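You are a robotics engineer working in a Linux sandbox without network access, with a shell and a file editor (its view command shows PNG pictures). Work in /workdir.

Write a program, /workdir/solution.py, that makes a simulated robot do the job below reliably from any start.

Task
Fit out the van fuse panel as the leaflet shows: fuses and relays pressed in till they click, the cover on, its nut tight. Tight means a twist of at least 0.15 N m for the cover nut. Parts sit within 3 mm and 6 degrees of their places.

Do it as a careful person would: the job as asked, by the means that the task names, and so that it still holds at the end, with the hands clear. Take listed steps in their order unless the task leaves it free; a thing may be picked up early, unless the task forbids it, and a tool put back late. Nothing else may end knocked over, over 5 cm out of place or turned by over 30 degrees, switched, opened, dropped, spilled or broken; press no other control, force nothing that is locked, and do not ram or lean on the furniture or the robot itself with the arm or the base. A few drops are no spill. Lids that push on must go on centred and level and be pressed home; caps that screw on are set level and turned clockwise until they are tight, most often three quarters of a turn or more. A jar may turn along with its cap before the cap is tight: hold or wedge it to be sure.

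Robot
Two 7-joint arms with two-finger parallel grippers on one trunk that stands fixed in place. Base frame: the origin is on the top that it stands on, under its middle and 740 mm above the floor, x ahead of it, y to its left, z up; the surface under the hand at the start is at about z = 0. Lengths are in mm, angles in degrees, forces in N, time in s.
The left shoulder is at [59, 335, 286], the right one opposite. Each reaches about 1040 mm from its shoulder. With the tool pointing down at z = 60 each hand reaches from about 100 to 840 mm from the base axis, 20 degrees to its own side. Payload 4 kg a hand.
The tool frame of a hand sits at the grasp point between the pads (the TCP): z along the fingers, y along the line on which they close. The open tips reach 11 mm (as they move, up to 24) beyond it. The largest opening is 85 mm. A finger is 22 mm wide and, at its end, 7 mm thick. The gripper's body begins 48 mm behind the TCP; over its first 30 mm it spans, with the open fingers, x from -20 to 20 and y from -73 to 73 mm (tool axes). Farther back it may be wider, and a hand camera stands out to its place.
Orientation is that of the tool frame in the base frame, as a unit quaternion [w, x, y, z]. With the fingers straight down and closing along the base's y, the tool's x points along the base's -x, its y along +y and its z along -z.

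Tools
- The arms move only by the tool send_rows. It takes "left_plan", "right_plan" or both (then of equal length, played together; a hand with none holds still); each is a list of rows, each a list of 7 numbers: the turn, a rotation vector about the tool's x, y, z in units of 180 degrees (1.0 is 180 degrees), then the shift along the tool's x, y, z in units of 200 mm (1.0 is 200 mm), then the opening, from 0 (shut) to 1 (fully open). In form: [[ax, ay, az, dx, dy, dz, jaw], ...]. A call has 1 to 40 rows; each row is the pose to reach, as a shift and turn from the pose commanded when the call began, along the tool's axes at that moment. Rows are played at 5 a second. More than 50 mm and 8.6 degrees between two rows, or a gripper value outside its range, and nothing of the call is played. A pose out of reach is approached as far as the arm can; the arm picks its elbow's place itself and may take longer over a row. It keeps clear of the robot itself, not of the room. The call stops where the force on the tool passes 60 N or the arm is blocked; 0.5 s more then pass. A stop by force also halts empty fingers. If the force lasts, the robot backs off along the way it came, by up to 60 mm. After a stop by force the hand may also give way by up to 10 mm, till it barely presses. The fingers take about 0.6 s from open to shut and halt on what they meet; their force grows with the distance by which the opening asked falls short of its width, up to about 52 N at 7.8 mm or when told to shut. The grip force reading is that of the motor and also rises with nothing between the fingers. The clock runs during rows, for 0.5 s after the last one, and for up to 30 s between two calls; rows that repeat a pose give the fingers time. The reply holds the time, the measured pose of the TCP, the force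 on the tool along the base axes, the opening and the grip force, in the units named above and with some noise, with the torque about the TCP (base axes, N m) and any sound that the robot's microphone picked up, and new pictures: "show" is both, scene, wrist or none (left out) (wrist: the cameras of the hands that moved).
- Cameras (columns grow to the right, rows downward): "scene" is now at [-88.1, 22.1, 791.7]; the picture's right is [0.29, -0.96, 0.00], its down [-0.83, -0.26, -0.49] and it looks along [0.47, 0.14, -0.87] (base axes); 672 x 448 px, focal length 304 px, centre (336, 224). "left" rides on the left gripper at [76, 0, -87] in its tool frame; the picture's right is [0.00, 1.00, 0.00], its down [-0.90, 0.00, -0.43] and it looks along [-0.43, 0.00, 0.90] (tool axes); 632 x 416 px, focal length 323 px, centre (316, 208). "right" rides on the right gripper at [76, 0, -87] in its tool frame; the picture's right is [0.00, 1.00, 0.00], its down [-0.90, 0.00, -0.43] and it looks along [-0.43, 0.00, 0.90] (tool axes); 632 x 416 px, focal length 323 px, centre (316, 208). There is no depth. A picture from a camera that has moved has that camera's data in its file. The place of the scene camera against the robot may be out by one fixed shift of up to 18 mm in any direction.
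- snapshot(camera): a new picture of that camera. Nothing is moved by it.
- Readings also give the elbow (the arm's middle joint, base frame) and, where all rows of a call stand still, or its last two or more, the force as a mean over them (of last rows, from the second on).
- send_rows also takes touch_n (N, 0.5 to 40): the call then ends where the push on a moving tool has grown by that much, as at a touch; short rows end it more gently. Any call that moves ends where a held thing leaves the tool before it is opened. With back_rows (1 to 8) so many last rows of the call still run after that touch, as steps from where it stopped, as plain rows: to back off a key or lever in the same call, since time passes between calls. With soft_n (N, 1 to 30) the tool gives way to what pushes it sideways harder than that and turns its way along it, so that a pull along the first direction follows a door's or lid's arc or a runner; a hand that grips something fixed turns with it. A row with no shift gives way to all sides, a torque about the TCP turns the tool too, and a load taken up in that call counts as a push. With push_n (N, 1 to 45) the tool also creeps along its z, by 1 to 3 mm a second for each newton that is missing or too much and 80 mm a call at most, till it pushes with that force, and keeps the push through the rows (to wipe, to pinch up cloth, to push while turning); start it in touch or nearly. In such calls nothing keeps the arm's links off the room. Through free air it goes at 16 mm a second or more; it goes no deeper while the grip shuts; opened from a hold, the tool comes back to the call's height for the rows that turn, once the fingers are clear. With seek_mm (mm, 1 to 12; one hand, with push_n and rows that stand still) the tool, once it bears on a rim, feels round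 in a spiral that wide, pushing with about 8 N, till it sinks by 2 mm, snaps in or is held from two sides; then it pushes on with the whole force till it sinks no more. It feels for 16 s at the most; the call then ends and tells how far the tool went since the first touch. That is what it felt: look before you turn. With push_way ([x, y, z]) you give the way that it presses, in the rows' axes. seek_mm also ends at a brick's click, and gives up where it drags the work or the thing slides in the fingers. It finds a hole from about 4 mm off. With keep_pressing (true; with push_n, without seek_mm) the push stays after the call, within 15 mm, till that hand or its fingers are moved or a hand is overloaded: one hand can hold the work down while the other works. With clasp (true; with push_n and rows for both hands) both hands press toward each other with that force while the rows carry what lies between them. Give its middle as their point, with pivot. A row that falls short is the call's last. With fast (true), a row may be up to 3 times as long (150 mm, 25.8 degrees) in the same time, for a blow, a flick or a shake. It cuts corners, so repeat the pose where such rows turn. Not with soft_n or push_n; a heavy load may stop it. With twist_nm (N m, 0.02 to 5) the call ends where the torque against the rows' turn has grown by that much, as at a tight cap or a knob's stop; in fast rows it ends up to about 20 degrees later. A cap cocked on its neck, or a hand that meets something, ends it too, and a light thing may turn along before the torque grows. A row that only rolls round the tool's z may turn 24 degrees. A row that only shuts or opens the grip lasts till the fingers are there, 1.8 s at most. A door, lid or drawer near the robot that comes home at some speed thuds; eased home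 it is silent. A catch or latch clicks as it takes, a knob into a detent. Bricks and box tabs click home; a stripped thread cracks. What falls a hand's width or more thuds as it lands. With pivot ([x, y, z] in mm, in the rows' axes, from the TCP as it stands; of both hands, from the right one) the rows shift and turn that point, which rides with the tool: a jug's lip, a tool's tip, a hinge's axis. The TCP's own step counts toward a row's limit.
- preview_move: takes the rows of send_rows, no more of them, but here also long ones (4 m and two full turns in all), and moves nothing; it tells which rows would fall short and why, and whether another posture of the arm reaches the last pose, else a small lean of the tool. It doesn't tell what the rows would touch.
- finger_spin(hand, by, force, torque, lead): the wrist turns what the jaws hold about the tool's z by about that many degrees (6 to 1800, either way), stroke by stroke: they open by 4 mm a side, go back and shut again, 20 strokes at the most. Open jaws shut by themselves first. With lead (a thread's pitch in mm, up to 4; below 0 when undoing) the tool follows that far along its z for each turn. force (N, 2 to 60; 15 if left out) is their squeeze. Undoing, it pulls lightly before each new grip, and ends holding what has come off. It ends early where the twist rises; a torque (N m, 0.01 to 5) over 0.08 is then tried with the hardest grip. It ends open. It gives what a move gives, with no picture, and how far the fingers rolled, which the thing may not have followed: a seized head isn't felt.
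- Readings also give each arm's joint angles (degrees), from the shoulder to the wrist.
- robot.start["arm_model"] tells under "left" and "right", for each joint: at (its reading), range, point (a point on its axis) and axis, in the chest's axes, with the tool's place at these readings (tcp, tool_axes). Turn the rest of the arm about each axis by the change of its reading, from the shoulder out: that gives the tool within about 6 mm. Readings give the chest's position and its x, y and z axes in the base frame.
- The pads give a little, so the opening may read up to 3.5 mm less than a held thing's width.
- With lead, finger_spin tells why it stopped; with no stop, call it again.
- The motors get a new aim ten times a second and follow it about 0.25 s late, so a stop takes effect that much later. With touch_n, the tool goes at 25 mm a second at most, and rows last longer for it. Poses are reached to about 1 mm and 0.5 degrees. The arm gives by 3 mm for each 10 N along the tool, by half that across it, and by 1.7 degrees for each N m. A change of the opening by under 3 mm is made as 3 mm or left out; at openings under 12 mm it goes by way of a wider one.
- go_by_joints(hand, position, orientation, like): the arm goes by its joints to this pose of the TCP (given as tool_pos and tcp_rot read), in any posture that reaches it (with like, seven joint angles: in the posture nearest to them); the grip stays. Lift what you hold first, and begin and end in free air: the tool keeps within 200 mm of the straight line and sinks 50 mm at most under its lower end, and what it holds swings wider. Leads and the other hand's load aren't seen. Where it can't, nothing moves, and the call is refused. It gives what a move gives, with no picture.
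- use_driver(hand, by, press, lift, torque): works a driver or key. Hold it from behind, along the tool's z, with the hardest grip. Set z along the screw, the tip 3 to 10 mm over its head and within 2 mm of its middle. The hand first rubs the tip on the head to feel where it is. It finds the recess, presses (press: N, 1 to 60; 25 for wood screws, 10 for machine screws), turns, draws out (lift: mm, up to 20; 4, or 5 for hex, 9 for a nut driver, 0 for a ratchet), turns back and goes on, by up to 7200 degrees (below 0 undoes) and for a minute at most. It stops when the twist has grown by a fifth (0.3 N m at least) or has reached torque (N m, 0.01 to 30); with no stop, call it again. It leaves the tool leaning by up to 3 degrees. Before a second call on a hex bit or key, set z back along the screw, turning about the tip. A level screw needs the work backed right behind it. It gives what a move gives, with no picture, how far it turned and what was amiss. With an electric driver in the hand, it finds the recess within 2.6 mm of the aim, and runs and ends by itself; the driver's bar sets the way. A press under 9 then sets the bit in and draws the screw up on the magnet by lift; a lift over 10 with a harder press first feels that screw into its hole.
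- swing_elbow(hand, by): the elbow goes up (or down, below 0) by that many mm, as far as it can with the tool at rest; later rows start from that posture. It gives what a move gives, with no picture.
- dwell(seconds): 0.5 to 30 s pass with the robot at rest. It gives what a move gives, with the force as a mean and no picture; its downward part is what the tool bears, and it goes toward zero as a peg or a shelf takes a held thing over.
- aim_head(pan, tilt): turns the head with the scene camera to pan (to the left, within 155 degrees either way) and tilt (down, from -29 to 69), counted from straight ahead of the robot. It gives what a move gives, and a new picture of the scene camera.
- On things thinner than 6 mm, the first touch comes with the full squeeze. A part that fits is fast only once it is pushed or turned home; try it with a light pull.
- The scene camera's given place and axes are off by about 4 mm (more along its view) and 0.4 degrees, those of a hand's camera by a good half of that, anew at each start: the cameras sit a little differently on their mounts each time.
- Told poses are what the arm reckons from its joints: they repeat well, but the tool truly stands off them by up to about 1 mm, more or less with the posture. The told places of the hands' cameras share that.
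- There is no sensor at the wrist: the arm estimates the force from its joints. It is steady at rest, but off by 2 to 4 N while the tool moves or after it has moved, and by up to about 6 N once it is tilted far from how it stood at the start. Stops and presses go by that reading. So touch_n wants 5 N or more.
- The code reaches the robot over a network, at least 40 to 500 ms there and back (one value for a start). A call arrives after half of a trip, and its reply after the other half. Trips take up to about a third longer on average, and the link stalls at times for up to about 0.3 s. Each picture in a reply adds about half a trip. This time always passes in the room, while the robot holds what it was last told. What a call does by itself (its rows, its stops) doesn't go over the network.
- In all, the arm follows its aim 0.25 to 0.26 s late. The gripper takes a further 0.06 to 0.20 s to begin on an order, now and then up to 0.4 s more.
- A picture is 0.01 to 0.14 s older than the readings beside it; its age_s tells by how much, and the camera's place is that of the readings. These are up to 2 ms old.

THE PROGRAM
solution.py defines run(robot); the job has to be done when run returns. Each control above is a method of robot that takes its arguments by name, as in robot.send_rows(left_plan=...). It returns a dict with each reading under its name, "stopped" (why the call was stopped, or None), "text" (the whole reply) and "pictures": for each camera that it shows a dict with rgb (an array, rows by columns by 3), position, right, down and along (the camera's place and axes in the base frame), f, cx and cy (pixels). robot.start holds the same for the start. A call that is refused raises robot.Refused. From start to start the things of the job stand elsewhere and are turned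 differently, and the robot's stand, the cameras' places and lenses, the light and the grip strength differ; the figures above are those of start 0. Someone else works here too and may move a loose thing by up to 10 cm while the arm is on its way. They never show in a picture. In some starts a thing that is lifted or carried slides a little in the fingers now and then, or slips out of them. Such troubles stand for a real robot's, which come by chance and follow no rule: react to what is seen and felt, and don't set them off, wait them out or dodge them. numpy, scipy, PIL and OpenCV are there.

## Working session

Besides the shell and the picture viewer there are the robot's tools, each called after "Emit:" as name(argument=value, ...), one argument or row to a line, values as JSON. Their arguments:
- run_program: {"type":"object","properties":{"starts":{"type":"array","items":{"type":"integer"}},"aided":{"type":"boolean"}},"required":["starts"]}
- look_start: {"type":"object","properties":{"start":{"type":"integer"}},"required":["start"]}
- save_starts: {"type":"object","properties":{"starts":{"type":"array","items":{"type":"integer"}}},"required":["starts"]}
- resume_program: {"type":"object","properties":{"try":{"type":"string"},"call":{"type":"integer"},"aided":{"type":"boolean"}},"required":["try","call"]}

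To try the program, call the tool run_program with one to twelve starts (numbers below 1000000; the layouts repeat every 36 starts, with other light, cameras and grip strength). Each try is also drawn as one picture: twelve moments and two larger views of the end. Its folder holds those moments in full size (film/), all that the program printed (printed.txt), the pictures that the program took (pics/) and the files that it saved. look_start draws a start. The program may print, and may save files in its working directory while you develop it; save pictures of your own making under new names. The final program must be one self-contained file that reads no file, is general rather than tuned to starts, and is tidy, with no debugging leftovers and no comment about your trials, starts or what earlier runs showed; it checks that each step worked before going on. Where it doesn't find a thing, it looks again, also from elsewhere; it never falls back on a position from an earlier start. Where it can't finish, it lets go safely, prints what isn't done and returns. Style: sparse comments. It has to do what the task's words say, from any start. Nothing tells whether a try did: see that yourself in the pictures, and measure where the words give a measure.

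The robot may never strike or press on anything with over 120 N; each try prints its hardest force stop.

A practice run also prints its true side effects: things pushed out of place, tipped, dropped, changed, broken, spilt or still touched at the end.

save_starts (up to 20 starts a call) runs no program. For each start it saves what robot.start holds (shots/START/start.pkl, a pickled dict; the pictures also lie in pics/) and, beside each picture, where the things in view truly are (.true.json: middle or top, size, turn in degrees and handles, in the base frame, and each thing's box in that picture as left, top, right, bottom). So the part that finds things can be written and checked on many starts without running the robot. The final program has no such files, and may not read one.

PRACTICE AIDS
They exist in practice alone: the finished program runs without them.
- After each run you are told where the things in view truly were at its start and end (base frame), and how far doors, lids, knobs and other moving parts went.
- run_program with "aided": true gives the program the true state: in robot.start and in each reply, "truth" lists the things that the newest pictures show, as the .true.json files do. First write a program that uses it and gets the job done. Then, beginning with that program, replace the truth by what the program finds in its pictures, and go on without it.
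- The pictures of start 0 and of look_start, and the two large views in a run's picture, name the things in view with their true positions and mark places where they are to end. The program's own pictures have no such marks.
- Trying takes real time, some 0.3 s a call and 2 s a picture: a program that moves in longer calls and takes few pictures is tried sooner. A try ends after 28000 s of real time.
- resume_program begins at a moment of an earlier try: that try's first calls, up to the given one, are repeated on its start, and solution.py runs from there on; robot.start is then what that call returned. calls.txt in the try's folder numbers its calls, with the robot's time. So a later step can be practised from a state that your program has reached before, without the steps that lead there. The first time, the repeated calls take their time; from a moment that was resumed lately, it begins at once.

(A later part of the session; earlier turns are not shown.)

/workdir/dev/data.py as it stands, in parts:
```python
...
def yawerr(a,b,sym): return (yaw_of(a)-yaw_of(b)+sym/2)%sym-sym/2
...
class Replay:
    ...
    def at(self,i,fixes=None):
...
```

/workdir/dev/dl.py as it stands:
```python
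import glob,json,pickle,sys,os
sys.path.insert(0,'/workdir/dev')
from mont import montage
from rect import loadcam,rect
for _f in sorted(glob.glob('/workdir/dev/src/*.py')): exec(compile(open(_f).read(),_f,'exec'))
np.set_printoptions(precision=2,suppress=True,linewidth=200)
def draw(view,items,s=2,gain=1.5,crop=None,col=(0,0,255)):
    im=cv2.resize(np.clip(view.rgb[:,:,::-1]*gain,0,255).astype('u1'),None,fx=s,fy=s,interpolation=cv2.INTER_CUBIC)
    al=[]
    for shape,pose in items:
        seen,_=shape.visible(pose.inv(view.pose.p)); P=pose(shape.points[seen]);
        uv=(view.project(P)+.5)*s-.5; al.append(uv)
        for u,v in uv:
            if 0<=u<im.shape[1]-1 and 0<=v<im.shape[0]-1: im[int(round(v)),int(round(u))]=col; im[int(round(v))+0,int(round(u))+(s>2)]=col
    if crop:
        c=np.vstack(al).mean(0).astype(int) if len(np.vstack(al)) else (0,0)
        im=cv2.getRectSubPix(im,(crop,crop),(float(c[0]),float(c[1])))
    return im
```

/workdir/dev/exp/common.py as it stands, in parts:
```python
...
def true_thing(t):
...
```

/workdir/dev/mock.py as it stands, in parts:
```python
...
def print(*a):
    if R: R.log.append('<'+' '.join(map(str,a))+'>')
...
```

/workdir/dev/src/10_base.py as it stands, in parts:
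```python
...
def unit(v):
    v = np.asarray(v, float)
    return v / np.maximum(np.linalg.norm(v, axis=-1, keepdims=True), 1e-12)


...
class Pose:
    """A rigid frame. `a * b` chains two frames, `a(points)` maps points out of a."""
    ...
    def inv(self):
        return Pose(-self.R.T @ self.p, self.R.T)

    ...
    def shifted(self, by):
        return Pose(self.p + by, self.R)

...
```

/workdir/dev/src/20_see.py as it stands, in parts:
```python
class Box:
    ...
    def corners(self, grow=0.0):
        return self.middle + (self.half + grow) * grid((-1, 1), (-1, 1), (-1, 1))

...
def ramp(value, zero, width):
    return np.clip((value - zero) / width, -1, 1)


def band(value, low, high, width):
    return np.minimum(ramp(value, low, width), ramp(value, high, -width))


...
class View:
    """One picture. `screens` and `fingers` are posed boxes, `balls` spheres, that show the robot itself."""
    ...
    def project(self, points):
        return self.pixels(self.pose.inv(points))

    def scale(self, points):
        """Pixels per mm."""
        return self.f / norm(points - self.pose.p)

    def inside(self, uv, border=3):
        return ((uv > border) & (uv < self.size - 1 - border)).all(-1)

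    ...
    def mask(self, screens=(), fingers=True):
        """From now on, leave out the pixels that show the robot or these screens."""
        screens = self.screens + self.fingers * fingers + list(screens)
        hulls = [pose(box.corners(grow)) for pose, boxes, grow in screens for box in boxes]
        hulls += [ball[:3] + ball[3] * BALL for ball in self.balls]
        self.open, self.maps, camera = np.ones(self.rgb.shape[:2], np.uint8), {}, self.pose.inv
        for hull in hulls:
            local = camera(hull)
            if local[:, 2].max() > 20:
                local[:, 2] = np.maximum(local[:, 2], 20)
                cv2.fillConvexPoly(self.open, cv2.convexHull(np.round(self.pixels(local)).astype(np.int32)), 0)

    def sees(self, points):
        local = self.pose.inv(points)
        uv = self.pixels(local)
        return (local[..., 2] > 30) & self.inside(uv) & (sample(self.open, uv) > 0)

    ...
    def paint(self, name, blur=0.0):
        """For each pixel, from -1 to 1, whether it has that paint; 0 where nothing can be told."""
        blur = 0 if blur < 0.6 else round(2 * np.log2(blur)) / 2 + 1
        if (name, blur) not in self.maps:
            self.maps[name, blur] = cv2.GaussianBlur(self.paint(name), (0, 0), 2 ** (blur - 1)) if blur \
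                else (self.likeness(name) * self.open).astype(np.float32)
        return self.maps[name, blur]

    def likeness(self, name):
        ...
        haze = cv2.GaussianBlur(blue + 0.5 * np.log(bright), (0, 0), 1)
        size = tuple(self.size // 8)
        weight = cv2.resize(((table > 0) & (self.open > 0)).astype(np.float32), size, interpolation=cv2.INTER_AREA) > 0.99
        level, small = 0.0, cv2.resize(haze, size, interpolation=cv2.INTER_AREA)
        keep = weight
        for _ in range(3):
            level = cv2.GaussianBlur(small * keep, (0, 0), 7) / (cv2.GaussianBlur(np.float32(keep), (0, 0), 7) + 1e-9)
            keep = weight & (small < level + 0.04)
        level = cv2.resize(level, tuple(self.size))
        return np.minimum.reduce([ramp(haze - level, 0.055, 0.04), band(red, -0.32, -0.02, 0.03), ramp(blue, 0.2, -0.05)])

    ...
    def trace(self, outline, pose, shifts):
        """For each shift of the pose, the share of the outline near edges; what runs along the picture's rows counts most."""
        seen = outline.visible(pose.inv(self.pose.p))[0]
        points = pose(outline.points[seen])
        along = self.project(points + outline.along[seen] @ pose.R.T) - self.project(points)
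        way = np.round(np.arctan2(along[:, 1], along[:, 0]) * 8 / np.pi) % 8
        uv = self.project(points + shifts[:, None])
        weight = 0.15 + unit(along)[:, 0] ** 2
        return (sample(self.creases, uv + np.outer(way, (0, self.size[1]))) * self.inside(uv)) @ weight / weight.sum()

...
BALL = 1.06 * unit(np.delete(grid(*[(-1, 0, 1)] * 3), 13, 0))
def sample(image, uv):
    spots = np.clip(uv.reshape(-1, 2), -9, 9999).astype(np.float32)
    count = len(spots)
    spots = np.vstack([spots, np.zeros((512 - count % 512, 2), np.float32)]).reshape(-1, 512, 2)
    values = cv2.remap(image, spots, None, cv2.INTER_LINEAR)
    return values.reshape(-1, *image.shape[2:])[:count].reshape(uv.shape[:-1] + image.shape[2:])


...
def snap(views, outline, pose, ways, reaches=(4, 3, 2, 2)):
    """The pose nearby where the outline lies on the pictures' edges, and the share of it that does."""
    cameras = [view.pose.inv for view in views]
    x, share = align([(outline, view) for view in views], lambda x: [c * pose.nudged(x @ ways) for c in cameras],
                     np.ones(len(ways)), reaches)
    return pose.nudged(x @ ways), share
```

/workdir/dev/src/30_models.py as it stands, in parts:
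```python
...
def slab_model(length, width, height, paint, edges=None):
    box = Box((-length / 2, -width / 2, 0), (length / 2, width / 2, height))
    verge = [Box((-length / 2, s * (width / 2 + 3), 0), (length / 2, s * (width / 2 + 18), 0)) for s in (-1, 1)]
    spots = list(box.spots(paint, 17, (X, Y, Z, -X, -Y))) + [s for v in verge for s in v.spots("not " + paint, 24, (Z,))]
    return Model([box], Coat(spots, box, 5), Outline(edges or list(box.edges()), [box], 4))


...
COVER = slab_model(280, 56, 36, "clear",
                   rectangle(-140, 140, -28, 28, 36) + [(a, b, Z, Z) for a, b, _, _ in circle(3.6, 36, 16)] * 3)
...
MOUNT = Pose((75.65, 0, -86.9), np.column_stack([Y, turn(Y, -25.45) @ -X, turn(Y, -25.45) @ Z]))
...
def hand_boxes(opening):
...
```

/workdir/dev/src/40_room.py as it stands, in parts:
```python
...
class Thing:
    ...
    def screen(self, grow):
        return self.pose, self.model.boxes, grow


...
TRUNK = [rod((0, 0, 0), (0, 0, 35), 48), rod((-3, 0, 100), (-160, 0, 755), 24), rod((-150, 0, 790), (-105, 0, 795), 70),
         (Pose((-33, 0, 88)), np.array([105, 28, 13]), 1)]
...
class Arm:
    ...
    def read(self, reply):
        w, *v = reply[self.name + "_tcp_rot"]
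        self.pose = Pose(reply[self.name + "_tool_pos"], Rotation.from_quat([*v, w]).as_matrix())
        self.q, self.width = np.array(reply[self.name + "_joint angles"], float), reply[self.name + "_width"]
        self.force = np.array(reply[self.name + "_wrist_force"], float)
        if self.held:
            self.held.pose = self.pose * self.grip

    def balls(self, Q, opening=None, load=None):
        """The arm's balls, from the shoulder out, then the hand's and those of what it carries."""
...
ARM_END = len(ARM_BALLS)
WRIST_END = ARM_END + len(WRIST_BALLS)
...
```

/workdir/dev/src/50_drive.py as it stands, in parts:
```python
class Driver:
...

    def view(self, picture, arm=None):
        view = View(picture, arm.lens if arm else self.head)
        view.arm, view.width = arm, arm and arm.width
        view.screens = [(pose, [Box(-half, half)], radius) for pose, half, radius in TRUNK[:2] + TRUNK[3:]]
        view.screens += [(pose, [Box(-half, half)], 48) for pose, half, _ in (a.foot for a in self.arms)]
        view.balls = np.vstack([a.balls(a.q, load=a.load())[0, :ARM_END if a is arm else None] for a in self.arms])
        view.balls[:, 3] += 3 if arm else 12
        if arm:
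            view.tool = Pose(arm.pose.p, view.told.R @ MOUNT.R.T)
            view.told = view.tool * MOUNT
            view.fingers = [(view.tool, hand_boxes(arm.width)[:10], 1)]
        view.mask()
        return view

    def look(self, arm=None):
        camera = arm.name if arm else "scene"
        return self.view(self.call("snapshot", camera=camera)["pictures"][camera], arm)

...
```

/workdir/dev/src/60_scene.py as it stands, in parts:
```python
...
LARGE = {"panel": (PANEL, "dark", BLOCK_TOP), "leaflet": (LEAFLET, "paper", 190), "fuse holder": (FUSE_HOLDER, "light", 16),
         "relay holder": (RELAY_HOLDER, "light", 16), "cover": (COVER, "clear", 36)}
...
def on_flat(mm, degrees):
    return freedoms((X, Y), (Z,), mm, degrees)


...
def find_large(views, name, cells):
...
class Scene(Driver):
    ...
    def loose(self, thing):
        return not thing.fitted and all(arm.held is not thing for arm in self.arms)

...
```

View /workdir/view/a.png

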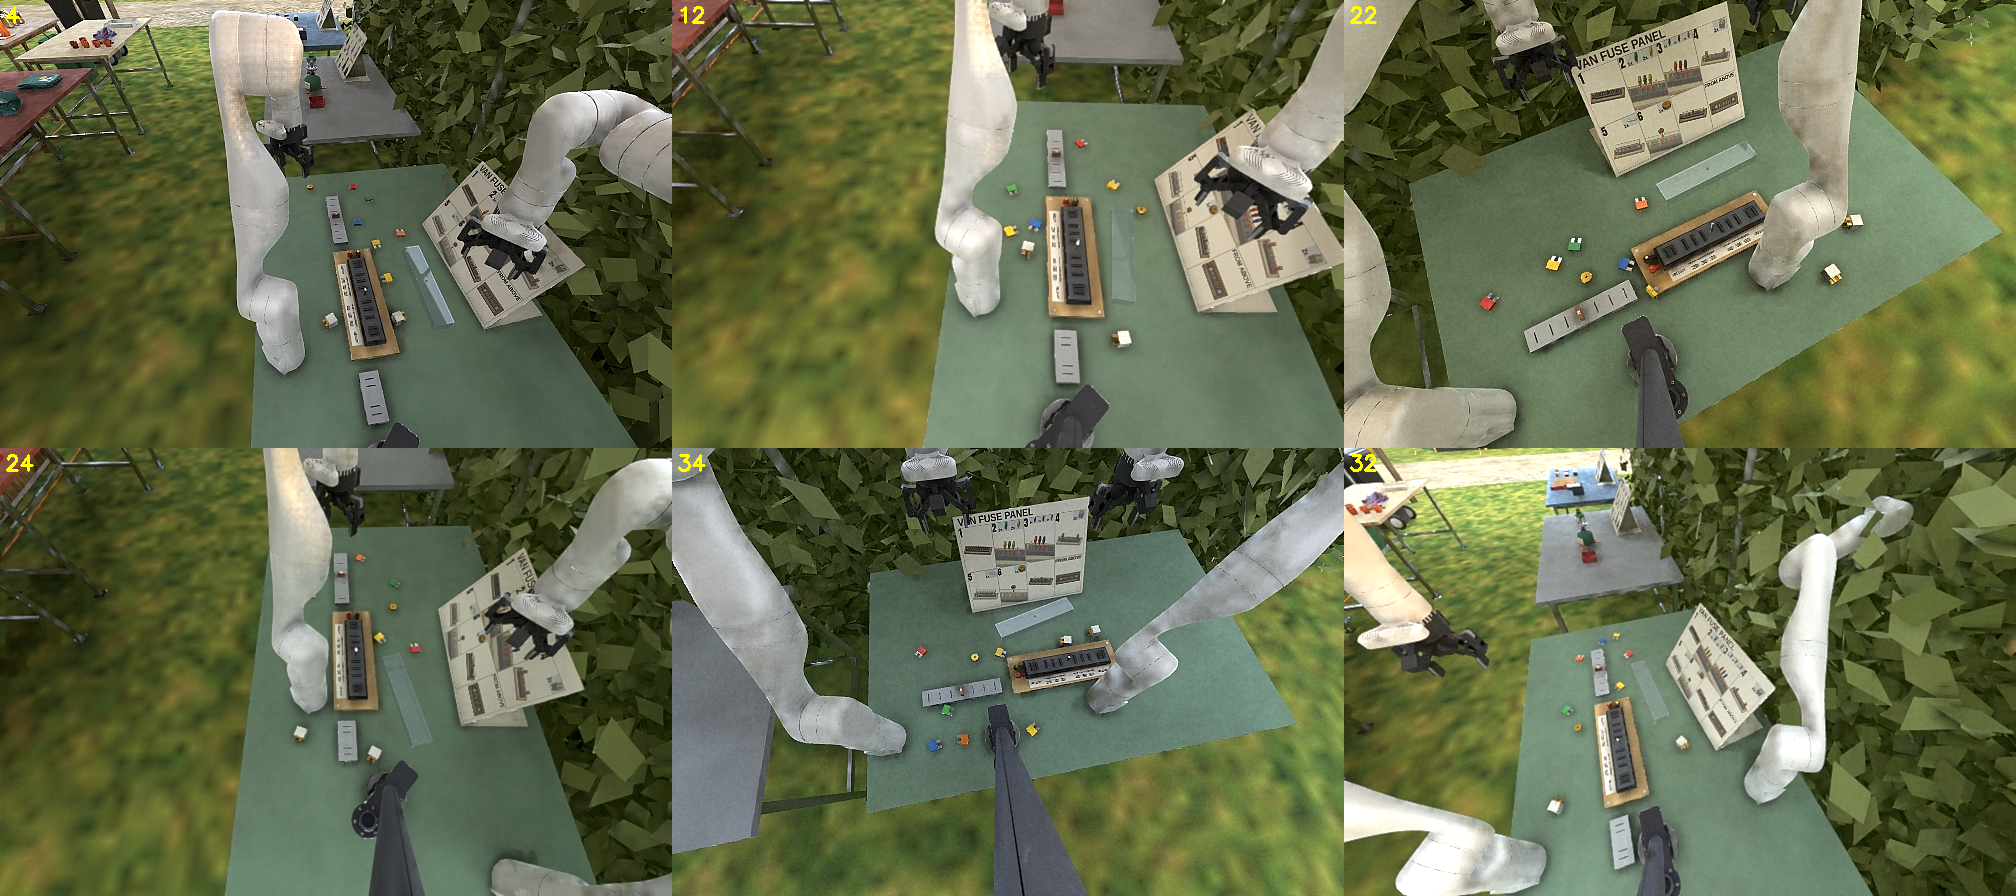

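```bash
cd /workdir/dev; export OMP_NUM_THREADS=1 OPENBLAS_NUM_THREADS=1; python3 - <<'EOF'
p='src/20_see.py'; s=open(p).read()
s=s.replace('''        hulls = [pose(box.corners(grow)) for pose, boxes, grow in screens for box in boxes]
        hulls += [ball[:3] + ball[3] * BALL for ball in self.balls]
        self.open, self.maps, camera = np.ones(self.rgb.shape[:2], np.uint8), {}, self.pose.inv
        for hull in hulls:
            local = camera(hull)
''','''        hulls = [pose(box.corners())[:, None] + grow * BALL for pose, boxes, grow in screens for box in boxes]
        hulls += [ball[:3] + ball[3] * BALL for ball in self.balls]
        self.open, self.maps, camera = np.ones(self.rgb.shape[:2], np.uint8), {}, self.pose.inv
        for hull in hulls:
            local = camera(np.maximum(hull.reshape(-1, 3), (-np.inf, -np.inf, 0)))
''')
s=s.replace('''        level = cv2.resize(level, tuple(self.size))
        return np.minimum.reduce([ramp(haze - level, 0.055, 0.04), band(red, -0.32, -0.02, 0.03), ramp(blue, 0.2, -0.05)])''','''        hazy = ramp(haze - cv2.resize(level, tuple(self.size)), 0.055, 0.04)
        if name == "bare":
            return np.minimum(table, -hazy)
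        return np.minimum.reduce([hazy, band(red, -0.32, -0.02, 0.03), ramp(blue, 0.2, -0.05)])''')
s=s.replace('''        """For each shift of the pose, the share of the outline near edges; what runs along the picture's rows counts most."""''','''        """For each shift of the pose, the share of the outline near edges; those that the shifts move count most."""''')
s=s.replace('''        along = self.project(points + outline.along[seen] @ pose.R.T) - self.project(points)
''','''        along = unit(self.project(points + outline.along[seen] @ pose.R.T) - self.project(points))
''')
s=s.replace('''        weight = 0.15 + unit(along)[:, 0] ** 2
        return (sample(self.creases, uv + np.outer(way, (0, self.size[1]))) * self.inside(uv)) @ weight / weight.sum()''','''        weight = (uv * along[:, ::-1] * (1, -1)).sum(2).std(0) + 0.1
        shown = self.inside(uv) * sample(self.open, uv)
        weight *= shown.any(0)
        return np.where(shown, sample(self.creases, uv + np.outer(way, (0, self.size[1]))), 0.2) @ weight / max(weight.sum(), 1)''')
open(p,'w').write(s)
p='src/30_models.py'; s=open(p).read()
s=s.replace('''    verge = [Box((-length / 2, s * (width / 2 + 3), 0), (length / 2, s * (width / 2 + 18), 0)) for s in (-1, 1)]
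''','''    verge = [Box((-length / 2, s * (width / 2 + 3), 0), (length / 2, s * (width / 2 + 18), 0)) for s in (-1, 1)]
    verge += [Box((s * (length / 2 + 3), -width / 2, 0), (s * (length / 2 + 18), width / 2, 0)) for s in (-1, 1)]
''')
open(p,'w').write(s)
p='src/50_drive.py'; s=open(p).read()
a=s.index('    def view(self'); b=s.index('    def look(self')
s=s[:a]+'''    def view(self, picture, arm=None):
        view, grow = View(picture, arm.lens if arm else self.head), 2 if arm else 12
        view.arm = arm
        posts = TRUNK[:2] + TRUNK[3:] + [a.foot for a in self.arms]
        view.screens = [(pose, [Box(-half, half)], radius) for pose, half, radius in posts]
        view.screens += [(a.pose, hand_boxes(a.width), grow) for a in self.arms if a is not arm]
        view.balls = np.vstack([a.balls(a.q)[0, :ARM_END if a is arm else WRIST_END] for a in self.arms]) + (0, 0, 0, grow)
        if arm:
            view.tool = Pose(arm.pose.p, view.told.R @ MOUNT.R.T)
            view.told = view.tool * MOUNT
            view.fingers = [(view.tool, hand_boxes(arm.width)[:10], 1)]
        view.mask()
        return view

'''+s[b:]
open(p,'w').write(s)
EOF
cat > c18.py <<'EOF'
from data import *
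import time
R=Replay(sys.argv[1]); fx=R.rec[-1]['fixes']
for i,r in enumerate(R.rec):
    if i<3 or 68<i<86 or (r['arm'] and r['stack'][1] in('move','hand_over','insert')): continue
    v=R.at(i,fx); D=R.D
    if D.table is None: continue
    T=[true_thing(t) for t in v.truth if t['name']=='fuse cover']
    t0=time.time()
    v.mask([t.screen(6) for t in D.things if t.name in LARGE and t.name!='cover' or not D.loose(t)])
    f=find_large([v],'cover',D.cells); out=''
    if T:
        P=T[0].pose(COVER.coat.points[COVER.coat.own & (COVER.coat.normals[:,2]>0)]); s=v.sees(P); 
        out+=f'true: seen {s.mean():.2f} scale {v.scale(T[0].pose.p):.2f} bare {(sample(v.paint("bare"),v.project(P))[s]>0).mean() if s.any() else 0:.2f} '
    if f:
        pose,share=snap([v],COVER.outline,f.pose,on_flat(2,0.7))
        sh=np.outer(np.arange(-60,60,0.7),pose.R[:,0]); sc=v.trace(COVER.outline,pose,sh)
        p2,share2=snap([v],COVER.outline,pose.shifted(sh[sc.argmax()]),on_flat(1,0.5))
        out+=f'| found fit {f.fit:.2f} sharp {f.sharp:.2f} share {share:.2f} trace {sc.max():.2f} share {share2:.2f} '
        if T: out+=f'{T[0].pose.inv(f.pose.p)[:2].round()} {T[0].pose.inv(p2.p)[:2].round(1)} yaw {yawerr(p2.R[:,0],T[0].pose.R[:,0],180):.1f}'
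        else: out+=f'FALSE {f.pose.p.round()}'
    print(i,r['stack'][1],out,f'{time.time()-t0:.1f}s')
EOF
python3 c18.py 019
```

```text
6 look_at true: seen 0.79 scale 0.76 bare 0.39 | found fit 0.29 sharp 0.39 share 0.06 trace 0.34 share 0.15 [ -9. -21.] [  0.5 -21.6] yaw 1.3 0.2s
7 look_at true: seen 0.00 scale 1.18 bare 0.00 | found fit 0.00 sharp 0.00 share 0.02 trace 0.22 share 0.00 [ 35. 107.] [ 26.2 116.6] yaw -48.1 0.2s
8 look_at true: seen 0.17 scale 1.22 bare 0.00 | found fit 0.00 sharp 0.12 share 0.05 trace 0.24 share 0.09 [62. 66.] [92.4 24.9] yaw -53.7 0.2s
9 look_at true: seen 0.83 scale 0.75 bare 0.50 | found fit 0.39 sharp 0.19 share 0.09 trace 0.39 share 0.23 [ -9. -44.] [ 46.9 -22.7] yaw 19.9 0.2s
10 look_at true: seen 0.02 scale 1.17 bare 0.00 | found fit 0.00 sharp 0.00 share 0.00 trace 0.49 share 0.30 [ -2. 374.] [ 46.9 385.6] yaw 12.8 0.1s
11 look_at true: seen 0.27 scale 0.82 bare 0.00 | found fit 0.59 sharp 0.20 share 0.17 trace 0.29 share 0.19 [-193.  300.] [-161.6  322.2] yaw 34.2 0.2s
12 pick true: seen 0.00 scale 1.11 bare 0.00  0.0s
18 pick true: seen 0.00 scale 0.63 bare 0.00 | found fit 0.00 sharp 0.00 share 0.00 trace 0.00 share 0.00 [176. -70.] [193.7 -13.1] yaw 72.6 0.1s
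24 look_at true: seen 0.10 scale 0.47 bare 0.00 | found fit 0.00 sharp 0.02 share 0.02 trace 0.22 share 0.03 [-173.  437.] [-166.1  429. ] yaw -51.1 0.2s
25 look_at true: seen 0.19 scale 0.75 bare 0.00 | found fit 0.00 sharp 0.02 share 0.00 trace 0.28 share 0.20 [103.  16.] [101.7 -20.5] yaw 88.0 0.1s
26 look_at true: seen 0.79 scale 1.04 bare 0.00 | found fit 0.91 sharp 0.59 share 1.00 trace 0.70 share 1.00 [2. 0.] [ 0.6 -0.5] yaw -0.7 0.2s
27 look_at true: seen 0.00 scale 0.67 bare 0.00 | found fit -0.00 sharp 0.00 share 0.00 trace 0.20 share 0.00 [340. 138.] [341.1 141.5] yaw 68.8 0.1s
28 look_at true: seen 0.54 scale 0.54 bare 0.35 | found fit 0.00 sharp 0.03 share 0.70 trace 0.22 share 0.55 [ 70. -47.] [119.1 -44.2] yaw 4.2 0.2s
29 look_at true: seen 0.00 scale 0.91 bare 0.00 | found fit 0.00 sharp 0.00 share 0.00 trace 0.20 share 0.00 [410. -93.] [412.  -89.1] yaw 65.4 0.1s
30 look_at true: seen 0.00 scale 0.62 bare 0.00  0.0s
31 look_at true: seen 0.00 scale 0.99 bare 0.00 | found fit 0.00 sharp 0.00 share 0.00 trace 0.33 share 0.20 [-363.  122.] [-363.8  182.4] yaw -89.3 0.1s
32 look_at true: seen 0.00 scale 0.39 bare 0.00  0.0s
33 pick true: seen 0.00 scale 0.44 bare 0.00  0.0s
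34 put_down true: seen 0.52 scale 1.17 bare 0.00 | found fit 0.00 sharp 0.20 share 0.00 trace 0.30 share 0.11 [-6. 16.] [-2.1 16.4] yaw -1.1 0.2s
35 pick true: seen 0.60 scale 1.23 bare 0.00 | found fit 0.95 sharp 0.35 share 0.62 trace 0.75 share 0.90 [-8.  1.] [-0.3  1.4] yaw 0.0 0.2s
36 pick true: seen 0.31 scale 1.61 bare 0.07 | found fit 0.00 sharp 0.20 share 0.32 trace 0.29 share 0.30 [-1. -3.] [-0.5 -3.1] yaw 0.2 0.2s
42 pick true: seen 0.00 scale 0.83 bare 0.00  0.0s
48 pick true: seen 0.02 scale 0.94 bare 0.00 | found fit 0.00 sharp 0.00 share 0.00 trace 0.20 share 0.00 [438.  73.] [389.6 105.2] yaw -33.8 0.2s
54 pick true: seen 0.23 scale 0.94 bare 0.00 | found fit 0.00 sharp 0.02 share 0.00 trace 0.61 share 0.07 [-21.  19.] [ 1.8 19.8] yaw 2.4 0.2s
60 pick true: seen 0.48 scale 1.37 bare 0.00 | found fit 0.00 sharp 0.13 share 0.21 trace 0.39 share 0.24 [  2. -21.] [ -2.  -20.2] yaw -0.4 0.2s
67 pick true: seen 0.00 scale 0.59 bare 0.00 | found fit 0.00 sharp 0.00 share 0.00 trace 0.20 share 0.00 [427. 324.] [368.1 313.6] yaw 9.9 0.1s
68 pick true: seen 0.00 scale 0.62 bare 0.00 | found fit 0.00 sharp 0.00 share 0.00 trace 0.36 share 0.00 [262. 179.] [235.3 127.1] yaw 62.9 0.2s
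86 pick true: seen 0.00 scale 1.14 bare 0.00  0.0s
87 pick true: seen 0.21 scale 0.92 bare 0.00 | found fit 0.00 sharp 0.11 share 0.25 trace 0.55 share 0.19 [253. -56.] [263.8 -61.6] yaw -23.9 0.2s
93 pick true: seen 0.73 scale 1.54 bare 0.00 | found fit 0.87 sharp 0.60 share 0.53 trace 0.54 share 1.00 [-28.   1.] [-0.5  1.3] yaw 0.1 0.2s
97 put_down true: seen 0.00 scale 2.61 bare 0.00 | found fit 0.00 sharp 0.00 share 0.00 trace 0.00 share 0.00 [-124. -271.] [ -68.8 -295.4] yaw -24.3 0.1s
98 pick true: seen 0.75 scale 1.57 bare 0.00 | found fit 0.84 sharp 0.76 share 0.93 trace 0.82 share 0.95 [2. 1.] [0.2 0.5] yaw -0.2 0.2s
100 pick true: seen 0.00 scale 1.39 bare 0.00 | found fit 0.00 sharp 0.04 share 0.00 trace 0.21 share 0.03 [-70. -78.] [-81.  -74.7] yaw -16.1 0.2s
102 tighten true: seen 0.00 scale 1.35 bare 0.00  0.0s
```

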